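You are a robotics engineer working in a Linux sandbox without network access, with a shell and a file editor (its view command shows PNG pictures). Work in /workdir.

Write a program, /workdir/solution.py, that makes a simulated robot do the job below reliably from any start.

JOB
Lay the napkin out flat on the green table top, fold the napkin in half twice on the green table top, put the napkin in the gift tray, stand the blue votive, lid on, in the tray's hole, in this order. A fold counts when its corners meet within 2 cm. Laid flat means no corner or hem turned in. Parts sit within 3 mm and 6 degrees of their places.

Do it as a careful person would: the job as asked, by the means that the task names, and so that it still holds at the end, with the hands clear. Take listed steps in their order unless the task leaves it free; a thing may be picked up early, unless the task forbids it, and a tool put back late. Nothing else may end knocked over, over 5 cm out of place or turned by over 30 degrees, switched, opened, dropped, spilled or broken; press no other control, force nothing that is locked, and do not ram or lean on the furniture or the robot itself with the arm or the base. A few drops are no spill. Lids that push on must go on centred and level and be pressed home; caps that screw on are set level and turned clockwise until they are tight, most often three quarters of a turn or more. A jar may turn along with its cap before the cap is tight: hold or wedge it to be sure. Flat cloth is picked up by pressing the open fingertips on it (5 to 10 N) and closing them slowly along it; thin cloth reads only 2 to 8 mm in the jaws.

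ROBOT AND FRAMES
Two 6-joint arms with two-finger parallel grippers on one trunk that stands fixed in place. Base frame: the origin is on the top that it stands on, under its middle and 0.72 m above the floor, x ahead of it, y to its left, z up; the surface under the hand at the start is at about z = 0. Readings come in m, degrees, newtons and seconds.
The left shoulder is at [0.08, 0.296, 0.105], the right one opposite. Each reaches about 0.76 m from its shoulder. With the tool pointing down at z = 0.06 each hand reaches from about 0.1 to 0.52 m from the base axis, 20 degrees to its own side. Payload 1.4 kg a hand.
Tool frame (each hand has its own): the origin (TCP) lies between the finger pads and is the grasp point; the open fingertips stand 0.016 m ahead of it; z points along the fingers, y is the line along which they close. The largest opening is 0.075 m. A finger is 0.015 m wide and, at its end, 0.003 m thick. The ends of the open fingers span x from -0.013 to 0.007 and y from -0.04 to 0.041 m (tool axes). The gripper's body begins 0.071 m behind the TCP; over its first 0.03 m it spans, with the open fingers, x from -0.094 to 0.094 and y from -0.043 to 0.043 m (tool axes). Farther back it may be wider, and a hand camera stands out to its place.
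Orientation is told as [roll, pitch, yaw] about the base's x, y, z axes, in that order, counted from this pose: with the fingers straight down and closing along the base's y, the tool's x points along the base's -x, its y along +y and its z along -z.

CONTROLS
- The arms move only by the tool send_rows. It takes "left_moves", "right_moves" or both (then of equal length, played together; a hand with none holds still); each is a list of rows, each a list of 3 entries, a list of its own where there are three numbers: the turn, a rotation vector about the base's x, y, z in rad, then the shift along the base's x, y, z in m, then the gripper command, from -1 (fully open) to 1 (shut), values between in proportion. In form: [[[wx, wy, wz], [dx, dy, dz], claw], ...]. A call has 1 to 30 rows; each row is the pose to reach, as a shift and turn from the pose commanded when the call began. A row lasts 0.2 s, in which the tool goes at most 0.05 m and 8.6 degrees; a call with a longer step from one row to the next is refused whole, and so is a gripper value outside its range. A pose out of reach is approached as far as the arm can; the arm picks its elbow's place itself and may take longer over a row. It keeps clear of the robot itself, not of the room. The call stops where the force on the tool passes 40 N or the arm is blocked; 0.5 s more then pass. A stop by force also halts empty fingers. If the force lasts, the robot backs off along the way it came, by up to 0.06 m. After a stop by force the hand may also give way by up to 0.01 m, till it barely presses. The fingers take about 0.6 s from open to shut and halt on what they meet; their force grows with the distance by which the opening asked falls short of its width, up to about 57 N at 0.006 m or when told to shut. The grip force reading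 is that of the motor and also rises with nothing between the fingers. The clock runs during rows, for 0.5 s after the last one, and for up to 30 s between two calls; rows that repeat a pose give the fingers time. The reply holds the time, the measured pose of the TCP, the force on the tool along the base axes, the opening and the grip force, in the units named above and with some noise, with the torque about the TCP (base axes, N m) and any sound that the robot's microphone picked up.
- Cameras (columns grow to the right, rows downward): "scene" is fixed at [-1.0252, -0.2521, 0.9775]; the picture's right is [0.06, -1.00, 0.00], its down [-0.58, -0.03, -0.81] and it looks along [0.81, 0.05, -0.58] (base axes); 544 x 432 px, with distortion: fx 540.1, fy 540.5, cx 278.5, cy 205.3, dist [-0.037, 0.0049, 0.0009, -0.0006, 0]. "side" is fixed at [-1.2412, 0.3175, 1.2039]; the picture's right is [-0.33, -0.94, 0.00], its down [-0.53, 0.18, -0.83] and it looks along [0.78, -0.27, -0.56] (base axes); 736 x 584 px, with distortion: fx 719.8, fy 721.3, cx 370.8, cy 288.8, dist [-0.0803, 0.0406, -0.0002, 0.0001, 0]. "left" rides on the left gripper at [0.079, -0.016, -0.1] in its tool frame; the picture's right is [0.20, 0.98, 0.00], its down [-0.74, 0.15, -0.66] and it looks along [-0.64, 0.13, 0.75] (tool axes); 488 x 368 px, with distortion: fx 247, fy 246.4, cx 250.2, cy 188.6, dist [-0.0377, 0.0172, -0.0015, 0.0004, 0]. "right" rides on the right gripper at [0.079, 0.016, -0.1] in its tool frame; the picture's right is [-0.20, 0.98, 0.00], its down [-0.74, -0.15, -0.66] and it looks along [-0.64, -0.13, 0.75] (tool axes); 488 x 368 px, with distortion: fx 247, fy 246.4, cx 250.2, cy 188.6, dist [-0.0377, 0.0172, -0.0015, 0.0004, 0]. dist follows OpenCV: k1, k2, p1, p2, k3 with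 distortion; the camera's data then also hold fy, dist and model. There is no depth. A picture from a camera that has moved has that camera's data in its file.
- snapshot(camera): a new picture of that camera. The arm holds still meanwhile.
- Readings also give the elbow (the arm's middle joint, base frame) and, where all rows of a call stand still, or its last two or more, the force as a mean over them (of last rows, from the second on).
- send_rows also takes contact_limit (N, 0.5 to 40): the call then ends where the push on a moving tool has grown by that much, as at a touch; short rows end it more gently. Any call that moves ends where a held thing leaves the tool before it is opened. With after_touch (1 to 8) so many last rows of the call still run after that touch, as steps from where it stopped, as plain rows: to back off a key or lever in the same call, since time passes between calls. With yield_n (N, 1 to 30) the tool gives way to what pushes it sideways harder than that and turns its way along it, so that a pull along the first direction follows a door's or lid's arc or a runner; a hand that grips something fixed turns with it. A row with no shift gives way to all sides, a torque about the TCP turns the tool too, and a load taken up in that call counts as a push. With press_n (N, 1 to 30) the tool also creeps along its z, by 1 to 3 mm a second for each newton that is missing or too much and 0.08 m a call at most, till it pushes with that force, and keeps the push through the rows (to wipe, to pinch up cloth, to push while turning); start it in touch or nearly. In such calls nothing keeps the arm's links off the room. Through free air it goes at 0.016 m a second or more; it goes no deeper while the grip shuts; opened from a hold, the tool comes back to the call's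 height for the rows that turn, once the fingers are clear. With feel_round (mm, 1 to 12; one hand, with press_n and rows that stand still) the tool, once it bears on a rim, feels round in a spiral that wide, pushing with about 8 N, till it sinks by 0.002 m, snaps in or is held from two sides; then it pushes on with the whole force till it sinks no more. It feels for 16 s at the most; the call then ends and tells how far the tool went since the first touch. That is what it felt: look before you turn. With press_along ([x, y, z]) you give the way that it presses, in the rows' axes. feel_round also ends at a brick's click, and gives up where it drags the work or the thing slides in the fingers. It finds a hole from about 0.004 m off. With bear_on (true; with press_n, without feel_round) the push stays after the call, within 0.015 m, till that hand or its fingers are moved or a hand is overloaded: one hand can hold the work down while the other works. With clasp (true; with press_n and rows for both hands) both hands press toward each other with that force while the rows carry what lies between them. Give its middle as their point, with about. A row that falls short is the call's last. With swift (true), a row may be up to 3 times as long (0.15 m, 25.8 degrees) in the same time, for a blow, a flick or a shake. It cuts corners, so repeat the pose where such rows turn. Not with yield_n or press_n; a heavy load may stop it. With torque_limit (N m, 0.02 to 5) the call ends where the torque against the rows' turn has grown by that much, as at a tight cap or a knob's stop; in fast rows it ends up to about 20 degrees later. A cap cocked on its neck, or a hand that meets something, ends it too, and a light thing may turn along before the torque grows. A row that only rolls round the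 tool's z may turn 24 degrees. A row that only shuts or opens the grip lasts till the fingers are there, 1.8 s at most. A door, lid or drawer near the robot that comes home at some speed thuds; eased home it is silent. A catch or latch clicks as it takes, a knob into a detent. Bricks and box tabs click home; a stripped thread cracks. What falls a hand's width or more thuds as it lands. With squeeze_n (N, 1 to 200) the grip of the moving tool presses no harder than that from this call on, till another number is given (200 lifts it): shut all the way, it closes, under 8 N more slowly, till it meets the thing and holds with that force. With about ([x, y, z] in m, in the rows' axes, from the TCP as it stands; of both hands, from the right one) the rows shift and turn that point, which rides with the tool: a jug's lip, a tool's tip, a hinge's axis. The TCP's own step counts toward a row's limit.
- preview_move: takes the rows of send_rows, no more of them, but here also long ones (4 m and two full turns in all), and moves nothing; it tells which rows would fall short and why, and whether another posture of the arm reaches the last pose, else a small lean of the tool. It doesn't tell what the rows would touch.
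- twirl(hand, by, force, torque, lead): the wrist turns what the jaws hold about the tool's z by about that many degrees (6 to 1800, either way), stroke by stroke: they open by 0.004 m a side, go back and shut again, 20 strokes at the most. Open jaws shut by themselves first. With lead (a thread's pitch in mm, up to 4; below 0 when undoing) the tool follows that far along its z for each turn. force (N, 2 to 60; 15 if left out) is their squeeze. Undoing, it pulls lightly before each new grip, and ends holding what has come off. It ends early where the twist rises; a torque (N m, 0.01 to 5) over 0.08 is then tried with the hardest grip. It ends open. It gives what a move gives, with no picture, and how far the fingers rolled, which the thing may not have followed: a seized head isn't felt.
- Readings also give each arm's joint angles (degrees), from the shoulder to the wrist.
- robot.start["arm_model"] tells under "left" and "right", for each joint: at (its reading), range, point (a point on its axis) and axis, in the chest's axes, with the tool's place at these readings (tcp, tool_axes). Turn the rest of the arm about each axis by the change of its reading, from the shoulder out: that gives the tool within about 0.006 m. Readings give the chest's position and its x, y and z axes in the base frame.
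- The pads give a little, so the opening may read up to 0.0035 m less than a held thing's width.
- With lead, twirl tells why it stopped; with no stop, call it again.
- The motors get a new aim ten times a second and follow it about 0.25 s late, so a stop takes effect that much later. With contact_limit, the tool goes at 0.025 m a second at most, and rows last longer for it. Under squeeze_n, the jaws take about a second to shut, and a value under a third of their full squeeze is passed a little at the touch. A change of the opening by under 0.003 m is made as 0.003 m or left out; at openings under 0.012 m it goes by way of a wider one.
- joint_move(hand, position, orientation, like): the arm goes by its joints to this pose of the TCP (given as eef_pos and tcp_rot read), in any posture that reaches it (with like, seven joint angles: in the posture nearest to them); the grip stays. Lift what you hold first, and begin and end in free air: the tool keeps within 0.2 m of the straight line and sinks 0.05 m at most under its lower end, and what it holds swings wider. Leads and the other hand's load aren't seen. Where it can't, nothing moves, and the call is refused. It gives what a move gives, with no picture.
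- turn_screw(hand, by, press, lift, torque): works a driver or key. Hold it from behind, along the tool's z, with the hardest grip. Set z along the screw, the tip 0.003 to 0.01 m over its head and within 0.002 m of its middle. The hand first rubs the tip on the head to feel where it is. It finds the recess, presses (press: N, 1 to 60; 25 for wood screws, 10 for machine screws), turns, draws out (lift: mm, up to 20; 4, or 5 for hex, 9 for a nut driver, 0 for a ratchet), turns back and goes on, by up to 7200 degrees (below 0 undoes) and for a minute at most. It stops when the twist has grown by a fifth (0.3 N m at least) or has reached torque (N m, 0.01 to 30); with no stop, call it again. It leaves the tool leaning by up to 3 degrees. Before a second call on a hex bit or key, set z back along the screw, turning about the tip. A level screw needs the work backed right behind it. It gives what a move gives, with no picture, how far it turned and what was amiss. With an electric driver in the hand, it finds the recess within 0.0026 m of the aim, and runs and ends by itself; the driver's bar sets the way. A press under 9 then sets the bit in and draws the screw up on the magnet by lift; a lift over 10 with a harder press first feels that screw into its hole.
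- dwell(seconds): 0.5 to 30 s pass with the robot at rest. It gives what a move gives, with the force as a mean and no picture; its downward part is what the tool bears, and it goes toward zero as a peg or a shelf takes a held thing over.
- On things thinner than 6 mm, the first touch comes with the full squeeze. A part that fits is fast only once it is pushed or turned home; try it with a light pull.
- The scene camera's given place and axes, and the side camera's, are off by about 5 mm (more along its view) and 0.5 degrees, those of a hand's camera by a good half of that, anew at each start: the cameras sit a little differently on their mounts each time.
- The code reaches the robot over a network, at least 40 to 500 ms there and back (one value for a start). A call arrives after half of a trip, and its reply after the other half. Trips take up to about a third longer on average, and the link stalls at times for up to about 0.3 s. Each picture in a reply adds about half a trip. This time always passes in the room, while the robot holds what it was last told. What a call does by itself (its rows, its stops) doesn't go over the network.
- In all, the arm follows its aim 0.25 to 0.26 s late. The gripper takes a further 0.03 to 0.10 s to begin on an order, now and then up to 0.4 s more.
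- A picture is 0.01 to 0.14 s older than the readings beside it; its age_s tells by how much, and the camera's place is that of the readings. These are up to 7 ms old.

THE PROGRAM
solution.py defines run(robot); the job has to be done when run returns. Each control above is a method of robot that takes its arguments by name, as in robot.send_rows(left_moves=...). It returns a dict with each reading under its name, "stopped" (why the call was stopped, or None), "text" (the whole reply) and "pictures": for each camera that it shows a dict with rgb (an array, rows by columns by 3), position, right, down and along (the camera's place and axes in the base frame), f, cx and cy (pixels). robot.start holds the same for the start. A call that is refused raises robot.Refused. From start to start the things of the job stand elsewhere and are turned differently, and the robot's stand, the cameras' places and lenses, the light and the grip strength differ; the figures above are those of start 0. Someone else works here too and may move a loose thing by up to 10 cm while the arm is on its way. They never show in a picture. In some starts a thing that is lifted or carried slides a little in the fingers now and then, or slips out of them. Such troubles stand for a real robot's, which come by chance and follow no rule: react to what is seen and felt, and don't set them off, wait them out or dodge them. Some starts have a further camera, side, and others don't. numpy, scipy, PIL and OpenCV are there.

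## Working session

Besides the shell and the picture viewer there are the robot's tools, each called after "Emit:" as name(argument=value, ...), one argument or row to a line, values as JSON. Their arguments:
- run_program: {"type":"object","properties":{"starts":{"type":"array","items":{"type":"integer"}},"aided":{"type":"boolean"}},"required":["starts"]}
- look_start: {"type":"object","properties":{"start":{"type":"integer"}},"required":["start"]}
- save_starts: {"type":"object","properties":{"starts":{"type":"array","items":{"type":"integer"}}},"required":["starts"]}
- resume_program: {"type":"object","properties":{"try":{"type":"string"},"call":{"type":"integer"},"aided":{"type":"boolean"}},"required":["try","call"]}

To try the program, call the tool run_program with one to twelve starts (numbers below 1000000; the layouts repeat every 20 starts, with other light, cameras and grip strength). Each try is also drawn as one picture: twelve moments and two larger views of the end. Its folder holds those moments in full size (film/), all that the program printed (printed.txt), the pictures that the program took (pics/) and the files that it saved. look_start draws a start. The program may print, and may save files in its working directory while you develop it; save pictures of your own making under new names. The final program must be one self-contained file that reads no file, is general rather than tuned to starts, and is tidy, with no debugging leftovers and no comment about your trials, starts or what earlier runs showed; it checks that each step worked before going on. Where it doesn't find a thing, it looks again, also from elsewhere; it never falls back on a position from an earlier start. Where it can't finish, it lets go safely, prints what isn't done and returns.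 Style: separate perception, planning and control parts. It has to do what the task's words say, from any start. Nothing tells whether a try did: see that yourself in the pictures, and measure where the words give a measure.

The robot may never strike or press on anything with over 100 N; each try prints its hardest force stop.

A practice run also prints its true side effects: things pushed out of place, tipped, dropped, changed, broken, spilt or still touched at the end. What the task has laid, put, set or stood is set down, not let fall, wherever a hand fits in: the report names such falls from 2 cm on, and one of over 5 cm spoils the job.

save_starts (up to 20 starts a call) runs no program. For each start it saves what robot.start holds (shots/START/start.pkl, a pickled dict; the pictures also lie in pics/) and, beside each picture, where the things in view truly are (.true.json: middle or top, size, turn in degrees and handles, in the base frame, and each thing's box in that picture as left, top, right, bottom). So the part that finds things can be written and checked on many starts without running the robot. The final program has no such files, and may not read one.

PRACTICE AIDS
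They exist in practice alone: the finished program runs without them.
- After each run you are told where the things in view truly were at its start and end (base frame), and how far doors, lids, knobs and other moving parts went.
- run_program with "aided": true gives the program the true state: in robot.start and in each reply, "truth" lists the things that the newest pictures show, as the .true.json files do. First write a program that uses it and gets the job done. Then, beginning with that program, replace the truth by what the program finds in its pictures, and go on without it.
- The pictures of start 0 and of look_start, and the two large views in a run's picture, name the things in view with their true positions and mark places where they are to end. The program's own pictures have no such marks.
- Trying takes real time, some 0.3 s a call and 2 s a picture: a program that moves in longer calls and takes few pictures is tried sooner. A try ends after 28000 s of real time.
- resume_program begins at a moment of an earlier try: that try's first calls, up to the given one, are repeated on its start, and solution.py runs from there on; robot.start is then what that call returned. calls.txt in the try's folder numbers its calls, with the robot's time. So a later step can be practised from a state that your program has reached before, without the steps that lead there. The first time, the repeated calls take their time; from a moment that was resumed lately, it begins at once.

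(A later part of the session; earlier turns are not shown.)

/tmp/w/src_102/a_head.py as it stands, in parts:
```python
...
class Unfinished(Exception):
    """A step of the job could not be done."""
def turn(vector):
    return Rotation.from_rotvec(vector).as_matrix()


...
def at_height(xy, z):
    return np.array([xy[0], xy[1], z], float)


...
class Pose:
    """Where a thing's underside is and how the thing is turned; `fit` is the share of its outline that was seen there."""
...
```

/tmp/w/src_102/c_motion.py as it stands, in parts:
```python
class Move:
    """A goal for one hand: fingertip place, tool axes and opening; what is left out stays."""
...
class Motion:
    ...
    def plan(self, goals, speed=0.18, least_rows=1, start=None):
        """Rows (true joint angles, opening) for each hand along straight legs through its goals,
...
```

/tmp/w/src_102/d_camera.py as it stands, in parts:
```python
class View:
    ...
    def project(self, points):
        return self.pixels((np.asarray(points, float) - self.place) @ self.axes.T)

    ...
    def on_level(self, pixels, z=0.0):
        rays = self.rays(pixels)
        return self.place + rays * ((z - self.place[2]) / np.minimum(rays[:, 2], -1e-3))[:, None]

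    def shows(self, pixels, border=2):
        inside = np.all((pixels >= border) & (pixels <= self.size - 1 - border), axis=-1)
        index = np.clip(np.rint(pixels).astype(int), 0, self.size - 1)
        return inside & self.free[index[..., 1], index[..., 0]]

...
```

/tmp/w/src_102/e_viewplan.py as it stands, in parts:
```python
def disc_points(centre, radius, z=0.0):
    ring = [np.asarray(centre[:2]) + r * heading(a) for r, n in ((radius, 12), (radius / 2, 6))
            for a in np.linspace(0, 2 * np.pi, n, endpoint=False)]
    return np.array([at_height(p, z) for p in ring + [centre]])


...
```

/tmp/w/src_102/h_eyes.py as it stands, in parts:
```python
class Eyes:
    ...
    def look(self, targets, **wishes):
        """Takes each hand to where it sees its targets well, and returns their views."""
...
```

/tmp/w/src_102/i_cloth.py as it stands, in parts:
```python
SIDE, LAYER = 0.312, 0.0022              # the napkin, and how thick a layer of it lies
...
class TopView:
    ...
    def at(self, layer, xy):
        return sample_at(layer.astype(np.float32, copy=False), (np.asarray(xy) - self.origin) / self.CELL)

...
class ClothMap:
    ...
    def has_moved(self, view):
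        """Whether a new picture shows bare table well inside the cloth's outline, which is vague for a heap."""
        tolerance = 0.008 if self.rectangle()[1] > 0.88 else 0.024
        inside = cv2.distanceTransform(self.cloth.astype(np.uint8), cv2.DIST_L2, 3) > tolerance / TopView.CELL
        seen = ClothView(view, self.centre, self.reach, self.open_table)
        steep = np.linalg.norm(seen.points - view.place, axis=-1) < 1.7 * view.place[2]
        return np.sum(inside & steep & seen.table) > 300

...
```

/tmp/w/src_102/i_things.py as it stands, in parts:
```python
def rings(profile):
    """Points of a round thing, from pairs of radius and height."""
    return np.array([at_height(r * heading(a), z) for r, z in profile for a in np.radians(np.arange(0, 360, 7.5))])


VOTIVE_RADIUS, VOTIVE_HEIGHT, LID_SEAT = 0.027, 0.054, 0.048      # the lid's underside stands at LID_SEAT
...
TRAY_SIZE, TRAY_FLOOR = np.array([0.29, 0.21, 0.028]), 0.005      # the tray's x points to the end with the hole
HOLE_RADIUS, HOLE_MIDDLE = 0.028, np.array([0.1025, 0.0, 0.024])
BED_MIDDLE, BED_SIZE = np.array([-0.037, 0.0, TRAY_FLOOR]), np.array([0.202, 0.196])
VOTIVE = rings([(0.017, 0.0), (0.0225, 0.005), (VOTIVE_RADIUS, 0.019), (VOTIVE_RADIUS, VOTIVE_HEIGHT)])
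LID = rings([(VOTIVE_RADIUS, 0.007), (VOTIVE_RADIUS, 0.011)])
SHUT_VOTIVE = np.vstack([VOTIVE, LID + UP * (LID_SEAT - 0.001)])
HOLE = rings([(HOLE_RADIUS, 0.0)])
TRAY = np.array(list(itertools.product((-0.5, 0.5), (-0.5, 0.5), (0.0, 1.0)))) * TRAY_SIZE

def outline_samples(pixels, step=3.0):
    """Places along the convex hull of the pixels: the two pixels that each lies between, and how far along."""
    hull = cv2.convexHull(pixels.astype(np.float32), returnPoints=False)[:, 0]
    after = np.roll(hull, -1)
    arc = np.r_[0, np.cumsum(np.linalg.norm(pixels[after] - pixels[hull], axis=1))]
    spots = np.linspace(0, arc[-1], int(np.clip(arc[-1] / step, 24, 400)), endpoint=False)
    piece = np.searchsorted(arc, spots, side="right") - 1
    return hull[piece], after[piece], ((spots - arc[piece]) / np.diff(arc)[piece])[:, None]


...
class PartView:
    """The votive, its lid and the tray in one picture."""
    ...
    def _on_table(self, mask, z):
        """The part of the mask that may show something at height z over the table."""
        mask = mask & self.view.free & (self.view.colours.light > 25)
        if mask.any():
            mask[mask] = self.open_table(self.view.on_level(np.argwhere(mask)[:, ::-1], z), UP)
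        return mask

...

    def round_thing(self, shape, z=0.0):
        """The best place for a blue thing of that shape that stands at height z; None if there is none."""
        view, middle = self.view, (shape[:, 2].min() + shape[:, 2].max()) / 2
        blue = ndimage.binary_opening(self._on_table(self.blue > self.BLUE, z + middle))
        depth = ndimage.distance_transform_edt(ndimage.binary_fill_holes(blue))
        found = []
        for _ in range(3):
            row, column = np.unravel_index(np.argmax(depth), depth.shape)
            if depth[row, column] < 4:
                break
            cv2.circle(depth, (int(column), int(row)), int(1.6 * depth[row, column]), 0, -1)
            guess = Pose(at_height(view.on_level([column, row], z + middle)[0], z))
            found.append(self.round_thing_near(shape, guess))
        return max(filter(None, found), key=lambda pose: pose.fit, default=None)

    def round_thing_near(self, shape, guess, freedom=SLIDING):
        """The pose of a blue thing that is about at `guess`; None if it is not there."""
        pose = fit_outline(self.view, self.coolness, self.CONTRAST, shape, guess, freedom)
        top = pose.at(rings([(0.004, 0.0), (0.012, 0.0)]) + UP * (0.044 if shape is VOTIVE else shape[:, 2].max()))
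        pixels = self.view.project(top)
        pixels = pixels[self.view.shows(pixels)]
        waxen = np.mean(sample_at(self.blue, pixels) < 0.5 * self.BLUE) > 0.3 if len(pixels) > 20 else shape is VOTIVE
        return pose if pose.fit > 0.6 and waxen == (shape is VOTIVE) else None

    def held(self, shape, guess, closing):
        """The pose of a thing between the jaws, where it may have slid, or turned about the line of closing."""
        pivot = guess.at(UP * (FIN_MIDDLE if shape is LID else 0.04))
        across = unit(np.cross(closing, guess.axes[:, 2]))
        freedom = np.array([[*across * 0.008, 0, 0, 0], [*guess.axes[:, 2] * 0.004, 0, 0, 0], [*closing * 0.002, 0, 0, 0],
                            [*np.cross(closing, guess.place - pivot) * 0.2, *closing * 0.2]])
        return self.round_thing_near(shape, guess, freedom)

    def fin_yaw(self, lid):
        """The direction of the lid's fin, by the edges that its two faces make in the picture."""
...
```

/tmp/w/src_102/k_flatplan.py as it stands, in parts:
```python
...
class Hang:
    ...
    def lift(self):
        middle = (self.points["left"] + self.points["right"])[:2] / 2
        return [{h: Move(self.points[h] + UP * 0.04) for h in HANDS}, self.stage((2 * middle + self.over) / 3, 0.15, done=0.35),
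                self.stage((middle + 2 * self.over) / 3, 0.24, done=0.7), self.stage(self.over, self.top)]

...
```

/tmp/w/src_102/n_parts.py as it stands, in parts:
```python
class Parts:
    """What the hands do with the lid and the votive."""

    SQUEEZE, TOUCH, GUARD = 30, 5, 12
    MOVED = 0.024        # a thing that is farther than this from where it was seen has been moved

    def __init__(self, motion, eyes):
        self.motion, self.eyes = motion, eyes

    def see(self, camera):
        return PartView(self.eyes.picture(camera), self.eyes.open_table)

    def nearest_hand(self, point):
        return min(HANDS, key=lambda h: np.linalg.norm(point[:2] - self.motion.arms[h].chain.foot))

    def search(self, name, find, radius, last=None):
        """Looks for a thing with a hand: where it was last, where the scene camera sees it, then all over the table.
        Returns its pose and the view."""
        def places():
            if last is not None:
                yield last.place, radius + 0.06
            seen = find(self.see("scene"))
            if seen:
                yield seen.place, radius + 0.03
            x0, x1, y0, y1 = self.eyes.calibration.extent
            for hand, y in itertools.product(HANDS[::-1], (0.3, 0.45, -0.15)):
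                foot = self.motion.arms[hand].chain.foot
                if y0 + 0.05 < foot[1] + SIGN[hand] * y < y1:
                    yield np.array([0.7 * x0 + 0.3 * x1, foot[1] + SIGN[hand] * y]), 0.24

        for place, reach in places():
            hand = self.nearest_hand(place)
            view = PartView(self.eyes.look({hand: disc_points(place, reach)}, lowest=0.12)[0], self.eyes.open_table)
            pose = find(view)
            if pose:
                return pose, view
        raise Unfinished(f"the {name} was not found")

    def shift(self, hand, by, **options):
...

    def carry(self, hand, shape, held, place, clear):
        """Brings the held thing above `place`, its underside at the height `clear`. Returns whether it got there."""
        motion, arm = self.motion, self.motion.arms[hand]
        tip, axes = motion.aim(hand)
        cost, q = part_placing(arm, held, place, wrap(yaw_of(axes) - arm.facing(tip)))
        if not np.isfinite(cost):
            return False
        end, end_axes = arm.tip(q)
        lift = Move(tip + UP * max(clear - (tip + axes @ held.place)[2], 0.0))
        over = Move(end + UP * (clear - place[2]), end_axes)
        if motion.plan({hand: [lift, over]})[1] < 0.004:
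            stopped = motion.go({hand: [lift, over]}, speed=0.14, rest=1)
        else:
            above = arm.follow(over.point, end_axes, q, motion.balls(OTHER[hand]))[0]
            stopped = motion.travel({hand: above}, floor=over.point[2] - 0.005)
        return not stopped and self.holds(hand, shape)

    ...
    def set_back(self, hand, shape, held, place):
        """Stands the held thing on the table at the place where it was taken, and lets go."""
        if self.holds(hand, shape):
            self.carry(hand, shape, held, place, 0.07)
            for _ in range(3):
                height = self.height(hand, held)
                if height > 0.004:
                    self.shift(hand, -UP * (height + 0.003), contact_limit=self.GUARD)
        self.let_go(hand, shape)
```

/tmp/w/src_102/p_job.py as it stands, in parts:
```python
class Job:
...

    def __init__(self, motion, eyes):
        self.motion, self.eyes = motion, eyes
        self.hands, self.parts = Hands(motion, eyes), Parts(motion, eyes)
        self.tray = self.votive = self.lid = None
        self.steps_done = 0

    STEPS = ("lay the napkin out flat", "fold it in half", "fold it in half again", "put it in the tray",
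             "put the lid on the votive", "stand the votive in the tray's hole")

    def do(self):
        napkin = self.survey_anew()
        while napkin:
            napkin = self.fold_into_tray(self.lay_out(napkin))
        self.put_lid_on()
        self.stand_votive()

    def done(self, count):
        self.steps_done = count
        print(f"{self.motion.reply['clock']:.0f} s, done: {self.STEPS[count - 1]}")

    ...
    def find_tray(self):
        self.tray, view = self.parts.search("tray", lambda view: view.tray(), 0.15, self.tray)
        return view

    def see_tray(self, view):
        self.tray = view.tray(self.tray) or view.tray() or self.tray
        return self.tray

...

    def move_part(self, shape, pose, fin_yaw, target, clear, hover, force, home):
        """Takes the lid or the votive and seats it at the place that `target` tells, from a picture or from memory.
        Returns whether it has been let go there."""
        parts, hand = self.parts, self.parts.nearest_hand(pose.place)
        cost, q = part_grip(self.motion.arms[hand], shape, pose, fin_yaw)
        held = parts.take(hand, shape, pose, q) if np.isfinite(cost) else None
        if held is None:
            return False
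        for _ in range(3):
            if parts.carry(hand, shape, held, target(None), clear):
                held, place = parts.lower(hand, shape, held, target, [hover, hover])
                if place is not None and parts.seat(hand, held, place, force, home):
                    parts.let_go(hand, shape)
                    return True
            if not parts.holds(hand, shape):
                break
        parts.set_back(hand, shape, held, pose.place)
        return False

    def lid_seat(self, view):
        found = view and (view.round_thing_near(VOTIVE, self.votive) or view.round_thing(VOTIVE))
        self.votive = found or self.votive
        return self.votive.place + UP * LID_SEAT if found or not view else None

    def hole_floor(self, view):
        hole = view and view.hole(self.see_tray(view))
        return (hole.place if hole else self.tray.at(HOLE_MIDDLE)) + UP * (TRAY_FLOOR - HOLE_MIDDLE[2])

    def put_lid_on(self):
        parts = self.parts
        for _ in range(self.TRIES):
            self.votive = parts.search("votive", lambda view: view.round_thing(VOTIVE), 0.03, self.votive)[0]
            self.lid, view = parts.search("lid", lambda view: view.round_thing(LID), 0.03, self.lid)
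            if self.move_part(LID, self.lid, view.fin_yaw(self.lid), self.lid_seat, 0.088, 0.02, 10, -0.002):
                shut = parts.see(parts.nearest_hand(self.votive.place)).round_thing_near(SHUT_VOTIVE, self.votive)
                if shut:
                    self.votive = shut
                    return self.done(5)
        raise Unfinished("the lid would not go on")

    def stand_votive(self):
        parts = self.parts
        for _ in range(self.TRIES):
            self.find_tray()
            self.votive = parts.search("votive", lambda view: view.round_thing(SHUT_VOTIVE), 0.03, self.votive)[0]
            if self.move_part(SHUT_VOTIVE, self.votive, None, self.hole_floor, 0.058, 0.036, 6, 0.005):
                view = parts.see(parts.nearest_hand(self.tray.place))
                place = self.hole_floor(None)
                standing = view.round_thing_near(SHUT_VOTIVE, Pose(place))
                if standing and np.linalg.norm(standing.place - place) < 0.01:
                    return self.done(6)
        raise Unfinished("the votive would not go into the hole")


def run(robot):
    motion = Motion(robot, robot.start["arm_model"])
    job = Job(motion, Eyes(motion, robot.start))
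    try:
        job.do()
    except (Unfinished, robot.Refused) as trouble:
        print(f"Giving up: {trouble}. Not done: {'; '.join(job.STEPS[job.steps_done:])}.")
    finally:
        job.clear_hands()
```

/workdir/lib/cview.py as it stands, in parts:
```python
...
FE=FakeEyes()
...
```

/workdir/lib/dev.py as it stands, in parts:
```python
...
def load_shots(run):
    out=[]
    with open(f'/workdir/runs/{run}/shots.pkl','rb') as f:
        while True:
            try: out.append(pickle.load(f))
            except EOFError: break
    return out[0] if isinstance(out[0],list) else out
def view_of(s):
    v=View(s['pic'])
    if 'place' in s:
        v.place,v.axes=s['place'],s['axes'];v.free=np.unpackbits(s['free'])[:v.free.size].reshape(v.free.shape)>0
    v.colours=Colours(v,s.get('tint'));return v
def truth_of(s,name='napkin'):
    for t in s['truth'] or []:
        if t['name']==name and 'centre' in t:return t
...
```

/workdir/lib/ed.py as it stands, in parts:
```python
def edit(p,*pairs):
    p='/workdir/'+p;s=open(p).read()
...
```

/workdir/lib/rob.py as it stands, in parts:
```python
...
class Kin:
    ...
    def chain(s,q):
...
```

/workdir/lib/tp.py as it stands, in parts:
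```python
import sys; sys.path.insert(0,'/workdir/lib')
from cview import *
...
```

View /workdir/view/a.png

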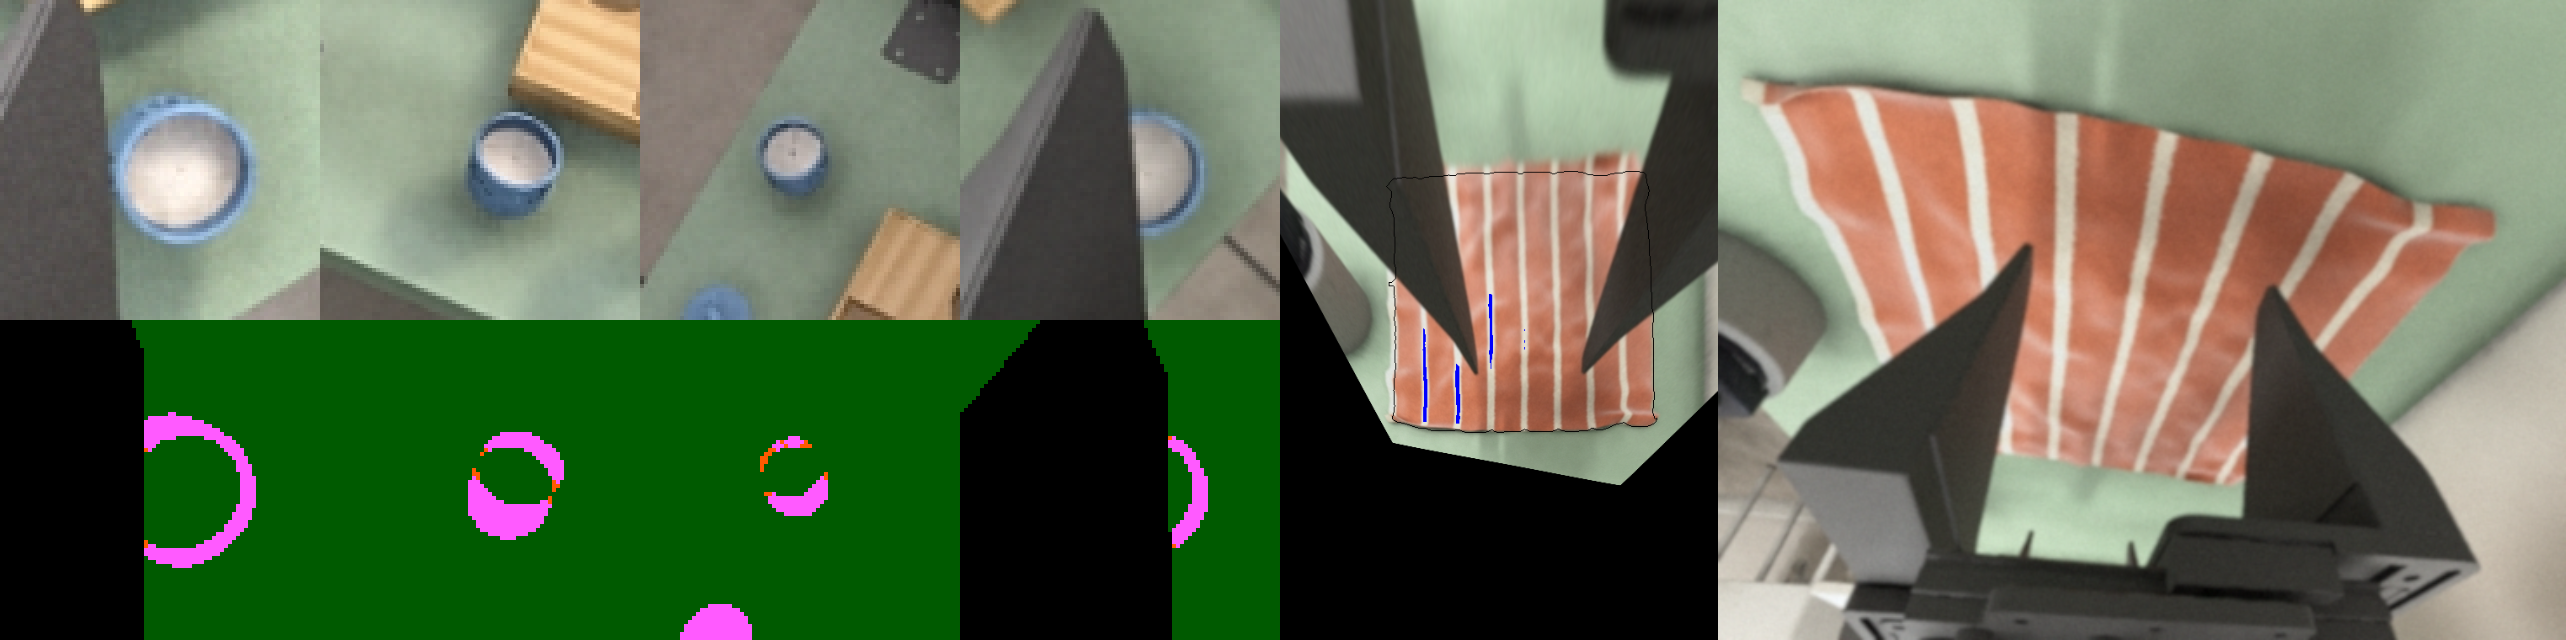

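```bash
cd /workdir; cat > /tmp/w/e1.py <<'EOF'
import sys;sys.path.insert(0,'/workdir/lib')
from ed import edit
edit('src/i_cloth.py',
("        return np.sum(inside & steep & seen.table) > 300","        bare = ndimage.binary_opening(seen.table, iterations=6)        # a white stripe in green light is narrower\n        return np.sum(inside & steep & bare) > 300"))
edit('src/i_things.py',
('''SHUT_VOTIVE = np.vstack([VOTIVE, LID + UP * (LID_SEAT - 0.001)])
''','''SUNK_VOTIVE = rings([(VOTIVE_RADIUS, 0.018), (VOTIVE_RADIUS, VOTIVE_HEIGHT)])       # what shows of it in the hole
SHUT_VOTIVE = np.vstack([SUNK_VOTIVE, LID + UP * (LID_SEAT - 0.001)])
'''),
('''        view, middle = self.view, (shape[:, 2].min() + shape[:, 2].max()) / 2
        blue = ndimage.binary_opening(self._on_table(self.blue > self.BLUE, z + middle))
        depth = ndimage.distance_transform_edt(ndimage.binary_fill_holes(blue))
        found = []
        for _ in range(3):
            row, column = np.unravel_index(np.argmax(depth), depth.shape)
            if depth[row, column] < 4:
                break
            cv2.circle(depth, (int(column), int(row)), int(1.6 * depth[row, column]), 0, -1)
            guess = Pose(at_height(view.on_level([column, row], z + middle)[0], z))
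            found.append(self.round_thing_near(shape, guess))
        return max(filter(None, found), key=lambda pose: pose.fit, default=None)
''','''        middle, found = (shape[:, 2].min() + shape[:, 2].max()) / 2, []
        for pixel in self._blue_middles():
            z = support(self.view.on_level(pixel, middle + HOLE_MIDDLE[2])[0], tray)
            found.append(self.round_thing_near(shape, Pose(at_height(self.view.on_level(pixel, z + middle)[0], z))))
        return max(filter(None, found), key=lambda pose: pose.fit, default=None)
'''),
('''    def round_thing(self, shape, z=0.0):
        """The best place for a blue thing of that shape that stands at height z; None if there is none."""
''','''    def _blue_middles(self):
        """The pixels deepest inside blue patches. A patch counts with its convex hull, as the open votive shows as a broken ring."""
        blue = self._on_table(self.blue > self.BLUE, 0.02)
        labels, hulls = ndimage.label(ndimage.binary_dilation(blue, iterations=2))[0] * blue, np.zeros(blue.shape, np.uint8)
        for label in np.unique(labels)[1:]:
            cv2.fillConvexPoly(hulls, cv2.convexHull(np.argwhere(labels == label)[:, ::-1].astype(np.int32)), 1)
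        depth = ndimage.distance_transform_edt(hulls)
        for _ in range(5):
            row, column = np.unravel_index(np.argmax(depth), depth.shape)
            if depth[row, column] > 2.5:
                cv2.circle(depth, (int(column), int(row)), int(1.4 * depth[row, column]), 0, -1)
                yield column, row

    def blue_places(self):
        """Where on the table the largest blue patches lie."""
        return [self.view.on_level(pixel, 0.02)[0] for pixel in itertools.islice(self._blue_middles(), 3)]

    def round_thing(self, shape, tray):
        """The best place for a blue thing of that shape that stands on the table or the tray; None if there is none."""
'''),
('''        top = pose.at(rings([(0.004, 0.0), (0.012, 0.0)]) + UP * (0.044 if shape is VOTIVE else shape[:, 2].max()))
''','''        is_open = shape is VOTIVE or shape is SUNK_VOTIVE
        top = pose.at(rings([(0.004, 0.0), (0.012, 0.0)]) + UP * (0.044 if is_open else shape[:, 2].max()))
'''),
('''if len(pixels) > 20 else shape is VOTIVE
        return pose if pose.fit > 0.6 and waxen == (shape is VOTIVE) else None''','''if len(pixels) > 20 else is_open
        return pose if pose.fit > 0.6 and waxen == is_open else None'''),
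('''def outline_samples(''','''def support(point, tray):
    """The height at which a thing at that point would stand."""
    x, y, _ = (point - tray.place) @ tray.axes
    if abs(x) > TRAY_SIZE[0] / 2 or abs(y) > TRAY_SIZE[1] / 2:
        return 0.0
    if np.hypot(x - HOLE_MIDDLE[0], y) < 0.012:
        return TRAY_FLOOR
    return HOLE_MIDDLE[2] if x > BED_MIDDLE[0] + BED_SIZE[0] / 2 else TRAY_FLOOR + 4 * LAYER


def outline_samples('''))
edit('src/n_parts.py',
('''    MOVED = 0.024        # a thing that is farther than this from where it was seen has been moved
''','''    MOVED = 0.024        # a thing that is farther than this from where it was seen has been moved
    CLEAR = 0.041        # things are carried this high, just over the tray's rim
'''),
('''    def search(self, name, find, radius, last=None):
        """Looks for a thing with a hand: where it was last, where the scene camera sees it, then all over the table.
        Returns its pose and the view."""
        def places():
            if last is not None:
                yield last.place, radius + 0.06
            seen = find(self.see("scene"))
            if seen:
                yield seen.place, radius + 0.03
            x0, x1, y0, y1 = self.eyes.calibration.extent
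            for hand, y in itertools.product(HANDS[::-1], (0.3, 0.45, -0.15)):
                foot = self.motion.arms[hand].chain.foot
                if y0 + 0.05 < foot[1] + SIGN[hand] * y < y1:
                    yield np.array([0.7 * x0 + 0.3 * x1, foot[1] + SIGN[hand] * y]), 0.24

        for place, reach in places():
            hand = self.nearest_hand(place)
            view = PartView(self.eyes.look({hand: disc_points(place, reach)}, lowest=0.12)[0], self.eyes.open_table)
            pose = find(view)
            if pose:
                return pose, view
        raise Unfinished(f"the {name} was not found")
''','''    def look(self, place, radius):
        return PartView(self.eyes.look({self.nearest_hand(place): disc_points(place, radius)}, lowest=0.12)[0], self.eyes.open_table)

    def overviews(self):
        """The scene camera's view, then the hands' views of one part of the table after the other."""
        yield self.see("scene")
        x0, x1, y0, y1 = self.eyes.calibration.extent
        for hand, aside, share in itertools.product(HANDS[::-1], (0.33, 0.48, 0.18, -0.17), (0.25, 0.7)):
            y = self.motion.arms[hand].chain.foot[1] + SIGN[hand] * aside
            if y0 + 0.05 < y < y1:
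                yield self.look(np.array([x0 + share * (x1 - x0), y]), 0.17)

    def search(self, name, find, radius, last, hints=PartView.blue_places):
        """Looks for a thing from close by: where it was last, then wherever an overview shows it or hints at it.
        Returns its pose and the view."""
        def close_views():
            if last is not None:
                yield self.look(last.place, radius + 0.06)
            for overview in self.overviews():
                seen = find(overview)
                for place in [seen.place] if seen else hints(overview):
                    yield self.look(place, radius + 0.04)

        for view in close_views():
            pose = find(view)
            if pose:
                return pose, view
        raise Unfinished(f"the {name} was not found")
'''),
('''    def carry(self, hand, shape, held, place, clear):
        """Brings the held thing above `place`, its underside at the height `clear`. Returns whether it got there."""
''','''    def carry(self, hand, shape, held, place, hover):
        """Brings the held thing to that height above `place`, rising only just before it. Returns whether it got there."""
'''),
('''        lift = Move(tip + UP * max(clear - (tip + axes @ held.place)[2], 0.0))
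        over = Move(end + UP * (clear - place[2]), end_axes)
        if motion.plan({hand: [lift, over]})[1] < 0.004:
            stopped = motion.go({hand: [lift, over]}, speed=0.14, rest=1)
        else:
''','''        lift, over = Move(tip + UP * max(self.CLEAR - (tip + axes @ held.place)[2], 0.0)), Move(end + UP * hover, end_axes)
        way = at_height(end - tip, 0.0)
        before = lift.point + way * max(1 - 0.09 / (np.linalg.norm(way) + 1e-6), 0.0)
        moves = [lift, Move(before, end_axes), Move(at_height(before, max(over.point[2], before[2]))), over]
        if motion.plan({hand: moves})[1] < 0.004:
            stopped = motion.go({hand: moves}, speed=0.09, rest=1)
        else:
'''),
("            self.carry(hand, shape, held, place, 0.07)","            self.carry(hand, shape, held, place, self.CLEAR)"))
edit('src/p_job.py',
('''             "put the lid on the votive", "stand the votive in the tray's hole")''','''             "stand the votive in the tray's hole", "put its lid on")'''),
('''        self.put_lid_on()
        self.stand_votive()
''','''        self.stand_votive()
        self.put_lid_on()
'''),
('''self.parts.search("tray", lambda view: view.tray(), 0.15, self.tray)''','''self.parts.search("tray", PartView.tray, 0.14, self.tray, lambda overview: [])'''),
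('''    def move_part(self, shape, pose, fin_yaw, target, clear, hover, force, home):''','''    def move_part(self, shape, pose, fin_yaw, target, hover, force, home):'''),
('''target(None), clear):''','''target(None), hover + 0.004):'''),
)
s=open('src/p_job.py').read();a=s.index('    def lid_seat(');b=s.index('def run(robot)')
s=s[:a]+'''    def hole_floor(self, view):
        hole = view and view.hole(self.see_tray(view))
        return (hole.place if hole else self.tray.at(HOLE_MIDDLE)) + UP * (TRAY_FLOOR - HOLE_MIDDLE[2])

    def lid_seat(self, view):
        found = view and view.round_thing_near(SUNK_VOTIVE, self.votive)
        self.votive = found or self.votive
        return self.votive.place + UP * LID_SEAT if found or not view else None

    def in_hole(self, shape):
        """Whether the votive is seen standing in the hole, open or shut as `shape` says."""
        self.find_tray()
        view = self.parts.look(self.hole_floor(None), 0.06)
        place = self.hole_floor(None)
        pose = view.round_thing_near(shape, Pose(place))
        if pose is None or np.linalg.norm(pose.place - place) > 0.012:
            return False
        self.votive = pose
        return True

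    def stand_votive(self):
        self.find_tray()
        for _ in range(self.TRIES):
            self.votive = self.parts.search("votive", lambda view: view.round_thing(VOTIVE, self.tray), 0.03, self.votive)[0]
            self.move_part(VOTIVE, self.votive, None, self.hole_floor, 0.036, 6, 0.005)
            if self.in_hole(SUNK_VOTIVE):
                return self.done(5)
        raise Unfinished("the votive would not go into the hole")

    def put_lid_on(self):
        for _ in range(self.TRIES):
            self.lid, view = self.parts.search("lid", lambda view: view.round_thing(LID, self.tray), 0.03, self.lid)
            seated = self.move_part(LID, self.lid, view.fin_yaw(self.lid), self.lid_seat, 0.02, 10, -0.002)
            if self.in_hole(SHUT_VOTIVE if seated else SUNK_VOTIVE) and seated:
                return self.done(6)
        raise Unfinished("the lid would not go on")


'''+s[b:]
open('src/p_job.py','w').write(s)
EOF
python /tmp/w/e1.py; cat > /tmp/w/vt.py <<'EOF'
import sys;sys.path.insert(0,'/workdir/lib')
from dev import *
from cview import FE
import json
tray=Pose([.21,-.67,0],turn(UP*np.pi/2));res={}
for st in range(185,197):
    for s in load_shots(f'102_start{st}'):
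        if s['tag'] in('findv','findl','start','seat') and s['cam']!='left':
            v=view_of(s);P=PartView(v,FE.open_table);V,Ld=truth_of(s,'votive candle'),truth_of(s,'votive lid')
            if not V or not Ld:continue
            if s['tag']=='seat':
                if V['centre'][0]>.2:p=P.round_thing_near(SHUT_VOTIVE,Pose([.21,-.567,.005]));print(st,'shut',p and ((1000*(p.place-V['centre']+UP*.027)).round(),round(p.fit,2)),end='; ')
                continue
            if Ld['centre'][2]>.02:continue
            for name,shape,T in(('v',VOTIVE,V),('l',LID,Ld)):
                p=P.round_thing(shape,tray);c=np.array(T['centre'])
                r='ok' if p and np.linalg.norm((p.place-c)[:2])<.03 else 'WRONG' if p else 'hint' if any(np.linalg.norm((x-c)[:2])<.05 for x in P.blue_places()) else 'vis' if v.shows(v.project(c)[None])[0] else 'hidden'
                res.setdefault((name,s['cam'],r),[]).append(st)
print()
for k in sorted(res):print(k,len(res[k]),res[k] if k[2]!='ok' else '')
EOF
python /tmp/w/vt.py
```

```text
185 shut (array([-1., -1.,  1.]), 1.0); 186 shut (array([-1., -3.,  2.]), 1.0); 188 shut (array([ 1., -3.,  2.]), 1.0); 190 shut (array([-2., -2.,  2.]), 1.0); 191 shut (array([-1.,  1.,  2.]), 1.0); 193 shut (array([-1., -0.,  1.]), 1.0); 194 shut (array([-1.,  0.,  1.]), 1.0); 196 shut (array([-2., -6.,  1.]), 1.0); 
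('l', 'right', 'hidden') 18 [185, 186, 187, 187, 188, 189, 189, 189, 190, 191, 191, 191, 192, 192, 193, 194, 195, 196]
('l', 'right', 'hint') 1 [192]
('l', 'right', 'ok') 28 
('l', 'scene', 'WRONG') 4 [185, 194, 194, 194]
('l', 'scene', 'hint') 2 [186, 190]
('l', 'scene', 'ok') 40 
('v', 'right', 'WRONG') 1 [196]
('v', 'right', 'hidden') 18 [185, 186, 187, 187, 188, 189, 189, 189, 190, 191, 191, 192, 192, 192, 193, 194, 195, 196]
('v', 'right', 'hint') 4 [186, 187, 189, 191]
('v', 'right', 'ok') 24 
('v', 'scene', 'hidden') 2 [186, 190]
('v', 'scene', 'hint') 1 [190]
('v', 'scene', 'ok') 43 
```

```bash
cd /workdir; wc -l src/*.py; cat src/p_job.py
```

```text
    99 src/a_head.py
   254 src/b_kin.py
   210 src/c_motion.py
    82 src/d_camera.py
    46 src/e_viewplan.py
   107 src/f_colour.py
   123 src/g_calib.py
    58 src/h_eyes.py
   386 src/i_cloth.py
   203 src/i_things.py
   145 src/j_grip.py
   277 src/k_flatplan.py
   124 src/k_foldplan.py
    40 src/k_partplan.py
   209 src/m_hands.py
   153 src/n_parts.py
   250 src/p_job.py
  2766 total
class Job:
    """The steps of the job, each checked by looking. `to_do` lists what is not done yet."""

    PATIENCE, TRIES = 6500, 4        # seconds for getting the napkin right; tries of any other step
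    SPREADS = 0.017, 0.0185          # the most that corners may be seen apart after each fold

    def __init__(self, motion, eyes):
        self.motion, self.eyes = motion, eyes
        self.hands, self.parts = Hands(motion, eyes), Parts(motion, eyes)
        self.tray = self.votive = self.lid = None
        self.steps_done = 0

    STEPS = ("lay the napkin out flat", "fold it in half", "fold it in half again", "put it in the tray",
             "stand the votive in the tray's hole", "put its lid on")

    def do(self):
        napkin = self.survey_anew()
        while napkin:
            napkin = self.fold_into_tray(self.lay_out(napkin))
        self.stand_votive()
        self.put_lid_on()

    def done(self, count):
        self.steps_done = count
        print(f"{self.motion.reply['clock']:.0f} s, done: {self.STEPS[count - 1]}")

    def clear_hands(self):
        """Lowers whatever is still held till it bears on something, lets go and takes the hands away."""
        motion = self.motion
        shut = [h for h in HANDS if motion.opening[h] == 0]
        if shut:
            motion.go({h: Move(at_height(motion.aim(h)[0], 0.01)) for h in shut}, contact_limit=8, slack=0.06)
            motion.go({h: Move(opening=FULL_OPENING) for h in shut}, least_rows=3)
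        for hand in HANDS:
            self.hands.park(hand)

    def survey(self, region):
        """Looks at the napkin, which is expected in that region, until its whole outline has been seen."""
        middle = region[:, 1].mean()
        napkin = ClothMap([0.2, middle], (0.26, 0.38), self.eyes.open_table)
        targets = {h: region[SIGN[h] * (region[:, 1] - middle) > -0.03] for h in HANDS}
        for count in range(4):
            for view in self.eyes.look(targets):
                napkin.add(view)
            rim = napkin.unseen_rim()
            if napkin.area < 0.004:
                targets = {h: disc_points([0.2, middle + SIGN[h] * (0.1 + 0.08 * count)], 0.22) for h in HANDS}
            elif len(rim) < 60:
                break
            else:
                targets = {self.parts.nearest_hand(np.median(rim, axis=0)): rim[::len(rim) // 24]}
        if napkin.area < 0.004:
            raise Unfinished("the napkin was not found")
        return napkin

    def survey_anew(self):
        """Looks at the napkin where the scene camera sees it, or else between the arms."""
        points = self.parts.see("scene").napkin_points(0.02)
        return self.survey(disc_points(np.median(points, axis=0) if len(points) > 60 else [0.2, 0.0], 0.17))

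    def spread_out(self, napkin, tried, spread=None, streak=None):
        """One round of spreading, with the given spread or streak if the arms can make it.
        Returns the napkin as it then lies, and the holds that are not worth trying next."""
        self.steps_done = 0
        if self.motion.reply["clock"] > self.PATIENCE:
            raise Unfinished("the napkin would not come right")
        arms = self.motion.arms
        if spread and spread.plan(arms) < 0.1:
            spread, tried = None, []
        spread = spread or not streak and best_spread(napkin, arms, tried)
        if spread and any(spread.gathers):
            for gather in filter(None, spread.gathers):
                self.hands.gather(gather, napkin)
                napkin = None
            napkin = self.survey(disc_points([0.2, 0.0], 0.2))
            spread = spread.after_gathers(napkin, arms)
        streak = None if spread else streak or best_streak(napkin, arms, tried)
        if not spread and not streak:
            raise Unfinished("the napkin is out of reach")
        if spread and self.hands.spread(spread, napkin):
            napkin = self.survey(spread.region())
            if spread.lay.turned:
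                return self.lay_back(napkin, tried)
            return napkin, [*filter(spread.repeats, tried), spread.lay.places(min(spread.widest, SIDE))]
        if streak and self.hands.streak(*streak, napkin):
            return self.survey(disc_points([0.22, 0.0], 0.2)), []
        return self.survey_anew(), tried + [[hold.point for hold in spread.holds] if spread else [streak[1].place]]

    def lay_back(self, napkin, tried):
        """Spreads a napkin that has been turned over by the end that has come to lie near."""
        napkin = self.smooth(napkin, [f for f in napkin.near_end().flaws() if f.vertex[0] < napkin.points[:, 0].min() + 0.05])
        corners = napkin.near_end().square_corners()[::-3]
        if min(corner.score for corner in corners) < 0.08 or np.linalg.norm(corners[0].point - corners[1].point) < 0.24:
            return napkin, []
        return self.spread_out(napkin, tried, edge_spread(corners, NEAR_LAY))

    def smooth(self, napkin, flaws):
        """Wipes the flawed corners; returns the napkin as it then lies."""
        wipes = [wipe for wipe in (Wipe(flaw, self.motion.arms) for flaw in flaws[:2] if flaw.depth < 0.035) if wipe.hand]
        for wipe in wipes:
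            self.hands.wipe(wipe, napkin)
        return self.survey(napkin.region()) if wipes else napkin

    def lay_out(self, napkin):
        tried = []
        while not napkin.lies_neat(0):
            napkin, tried = self.spread_out(napkin, tried)
            if napkin.nearly_flat:
                napkin = self.smooth(napkin, napkin.flaws())
        self.done(1)
        return napkin

    def fold_into_tray(self, napkin):
        """Folds the flat napkin twice and puts it in the tray. A step is tried again while the napkin lies as before it.
        If one goes wrong, the napkin is opened again and returned as it then lies."""
        stripes = napkin.stripe_way()
        for folds, plan in enumerate((first_fold, second_fold)):
            for count in range(self.TRIES):
                fold = plan(napkin, 0.006 * count)
                napkin = self.survey(fold.region()) if self.hands.fold(fold, napkin) else self.survey_anew()
                if not napkin.lies_neat(folds):
                    break
            if not self.corners_meet(napkin, folds + 1, stripes):
                return self.open_up(napkin, stripes)
            self.done(folds + 2)
        for _ in range(self.TRIES):
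            if self.put_in_tray(napkin):
                return self.done(4)
            napkin = self.take_back()
            if not napkin.lies_neat(2):
                return napkin
        return self.open_up(napkin, stripes)

    def corners_meet(self, napkin, folds, stripes):
        """Judges a fold by its outline, and from close by at each place where corners are to meet."""
        if not napkin.lies_neat(folds):
            return False
        box, places = napkin.quadrangle(), {"right": 1, "left": 2} if folds == 1 else {"right": 1}
        views = self.eyes.look({h: disc_points(box[index], 0.045) for h, index in places.items()}, lowest=0.06, sharp=1300)
        return all(napkin.open_corner(index, stripes, view).spread < self.SPREADS[folds - 1] for index, view in zip(places.values(), views))

    def open_up(self, napkin, stripes):
        """Takes a badly folded napkin by the corners of its top layer, which the folds leave on its far side, to the right."""
        if napkin.area < 0.4 * SIDE ** 2 and napkin.rectangle()[1] > 0.75:
            return self.spread_out(napkin, [], streak=easiest_pinch(self.motion.arms, top_hold(napkin.open_corner(1, stripes), 0)))[0]
        for _ in range(2):
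            if 0.4 < napkin.area / SIDE ** 2 < 0.66 and napkin.rectangle()[1] > 0.82:
                holds = [top_hold(napkin.open_corner(1 + side, stripes), side) for side in (0, 1)]
                napkin = self.spread_out(napkin, [], spread=Spread(holds, SIDE, 1.0, [FAR_LAY], True))[0]
        return napkin

    def find_tray(self):
        self.tray, view = self.parts.search("tray", PartView.tray, 0.14, self.tray, lambda overview: [])
        return view

    def see_tray(self, view):
        self.tray = view.tray(self.tray) or view.tray() or self.tray
        return self.tray

    def tray_unless_moved(self, before):
        """The tray where the hand's camera saw it, unless the scene camera shows it elsewhere than `before`."""
        view = self.parts.see("scene")
        now = before and (view.tray(before) or view.tray())
        if now and np.linalg.norm(now.place - before.place) > 0.02:
            self.tray = Pose(self.tray.place + at_height(now.place - before.place, 0.0), now.axes)
        return self.tray

    def put_in_tray(self, napkin):
        """Returns whether the napkin is then seen in the tray."""
        self.find_tray()
        from_afar = self.parts.see("scene").tray(self.tray)
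        self.hands.park("left")
        delivery = Delivery(self.motion.arms["right"], napkin.quadrangle())
        self.hands.deliver("right", delivery, napkin, self.tray, lambda: self.tray_unless_moved(from_afar))
        return self.find_tray().holds_napkin(self.tray)

    def take_back(self):
        """Draws the napkin out of the tray, if it is there, and returns it as it then lies."""
        for _ in range(self.TRIES):
            pinch = Delivery.retake(self.tray, self.find_tray().napkin_points(0.013))
            if not pinch or self.hands.streak("right", pinch, None):
                break
        return self.survey_anew()

    def move_part(self, shape, pose, fin_yaw, target, hover, force, home):
        """Takes the lid or the votive and seats it at the place that `target` tells, from a picture or from memory.
        Returns whether it has been let go there."""
        parts, hand = self.parts, self.parts.nearest_hand(pose.place)
        cost, q = part_grip(self.motion.arms[hand], shape, pose, fin_yaw)
        held = parts.take(hand, shape, pose, q) if np.isfinite(cost) else None
        if held is None:
            return False
        for _ in range(3):
            if parts.carry(hand, shape, held, target(None), hover + 0.004):
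                held, place = parts.lower(hand, shape, held, target, [hover, hover])
                if place is not None and parts.seat(hand, held, place, force, home):
                    parts.let_go(hand, shape)
                    return True
            if not parts.holds(hand, shape):
                break
        parts.set_back(hand, shape, held, pose.place)
        return False

    def hole_floor(self, view):
        hole = view and view.hole(self.see_tray(view))
        return (hole.place if hole else self.tray.at(HOLE_MIDDLE)) + UP * (TRAY_FLOOR - HOLE_MIDDLE[2])

    def lid_seat(self, view):
        found = view and view.round_thing_near(SUNK_VOTIVE, self.votive)
        self.votive = found or self.votive
        return self.votive.place + UP * LID_SEAT if found or not view else None

    def in_hole(self, shape):
        """Whether the votive is seen standing in the hole, open or shut as `shape` says."""
        self.find_tray()
        view = self.parts.look(self.hole_floor(None), 0.06)
        place = self.hole_floor(None)
        pose = view.round_thing_near(shape, Pose(place))
        if pose is None or np.linalg.norm(pose.place - place) > 0.012:
            return False
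        self.votive = pose
        return True

    def stand_votive(self):
        self.find_tray()
        for _ in range(self.TRIES):
            self.votive = self.parts.search("votive", lambda view: view.round_thing(VOTIVE, self.tray), 0.03, self.votive)[0]
            self.move_part(VOTIVE, self.votive, None, self.hole_floor, 0.036, 6, 0.005)
            if self.in_hole(SUNK_VOTIVE):
                return self.done(5)
        raise Unfinished("the votive would not go into the hole")

    def put_lid_on(self):
        for _ in range(self.TRIES):
            self.lid, view = self.parts.search("lid", lambda view: view.round_thing(LID, self.tray), 0.03, self.lid)
            seated = self.move_part(LID, self.lid, view.fin_yaw(self.lid), self.lid_seat, 0.02, 10, -0.002)
            if self.in_hole(SHUT_VOTIVE if seated else SUNK_VOTIVE) and seated:
                return self.done(6)
        raise Unfinished("the lid would not go on")


def run(robot):
    motion = Motion(robot, robot.start["arm_model"])
    job = Job(motion, Eyes(motion, robot.start))
    try:
        job.do()
    except (Unfinished, robot.Refused) as trouble:
        print(f"Giving up: {trouble}. Not done: {'; '.join(job.STEPS[job.steps_done:])}.")
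    finally:
        job.clear_hands()
```

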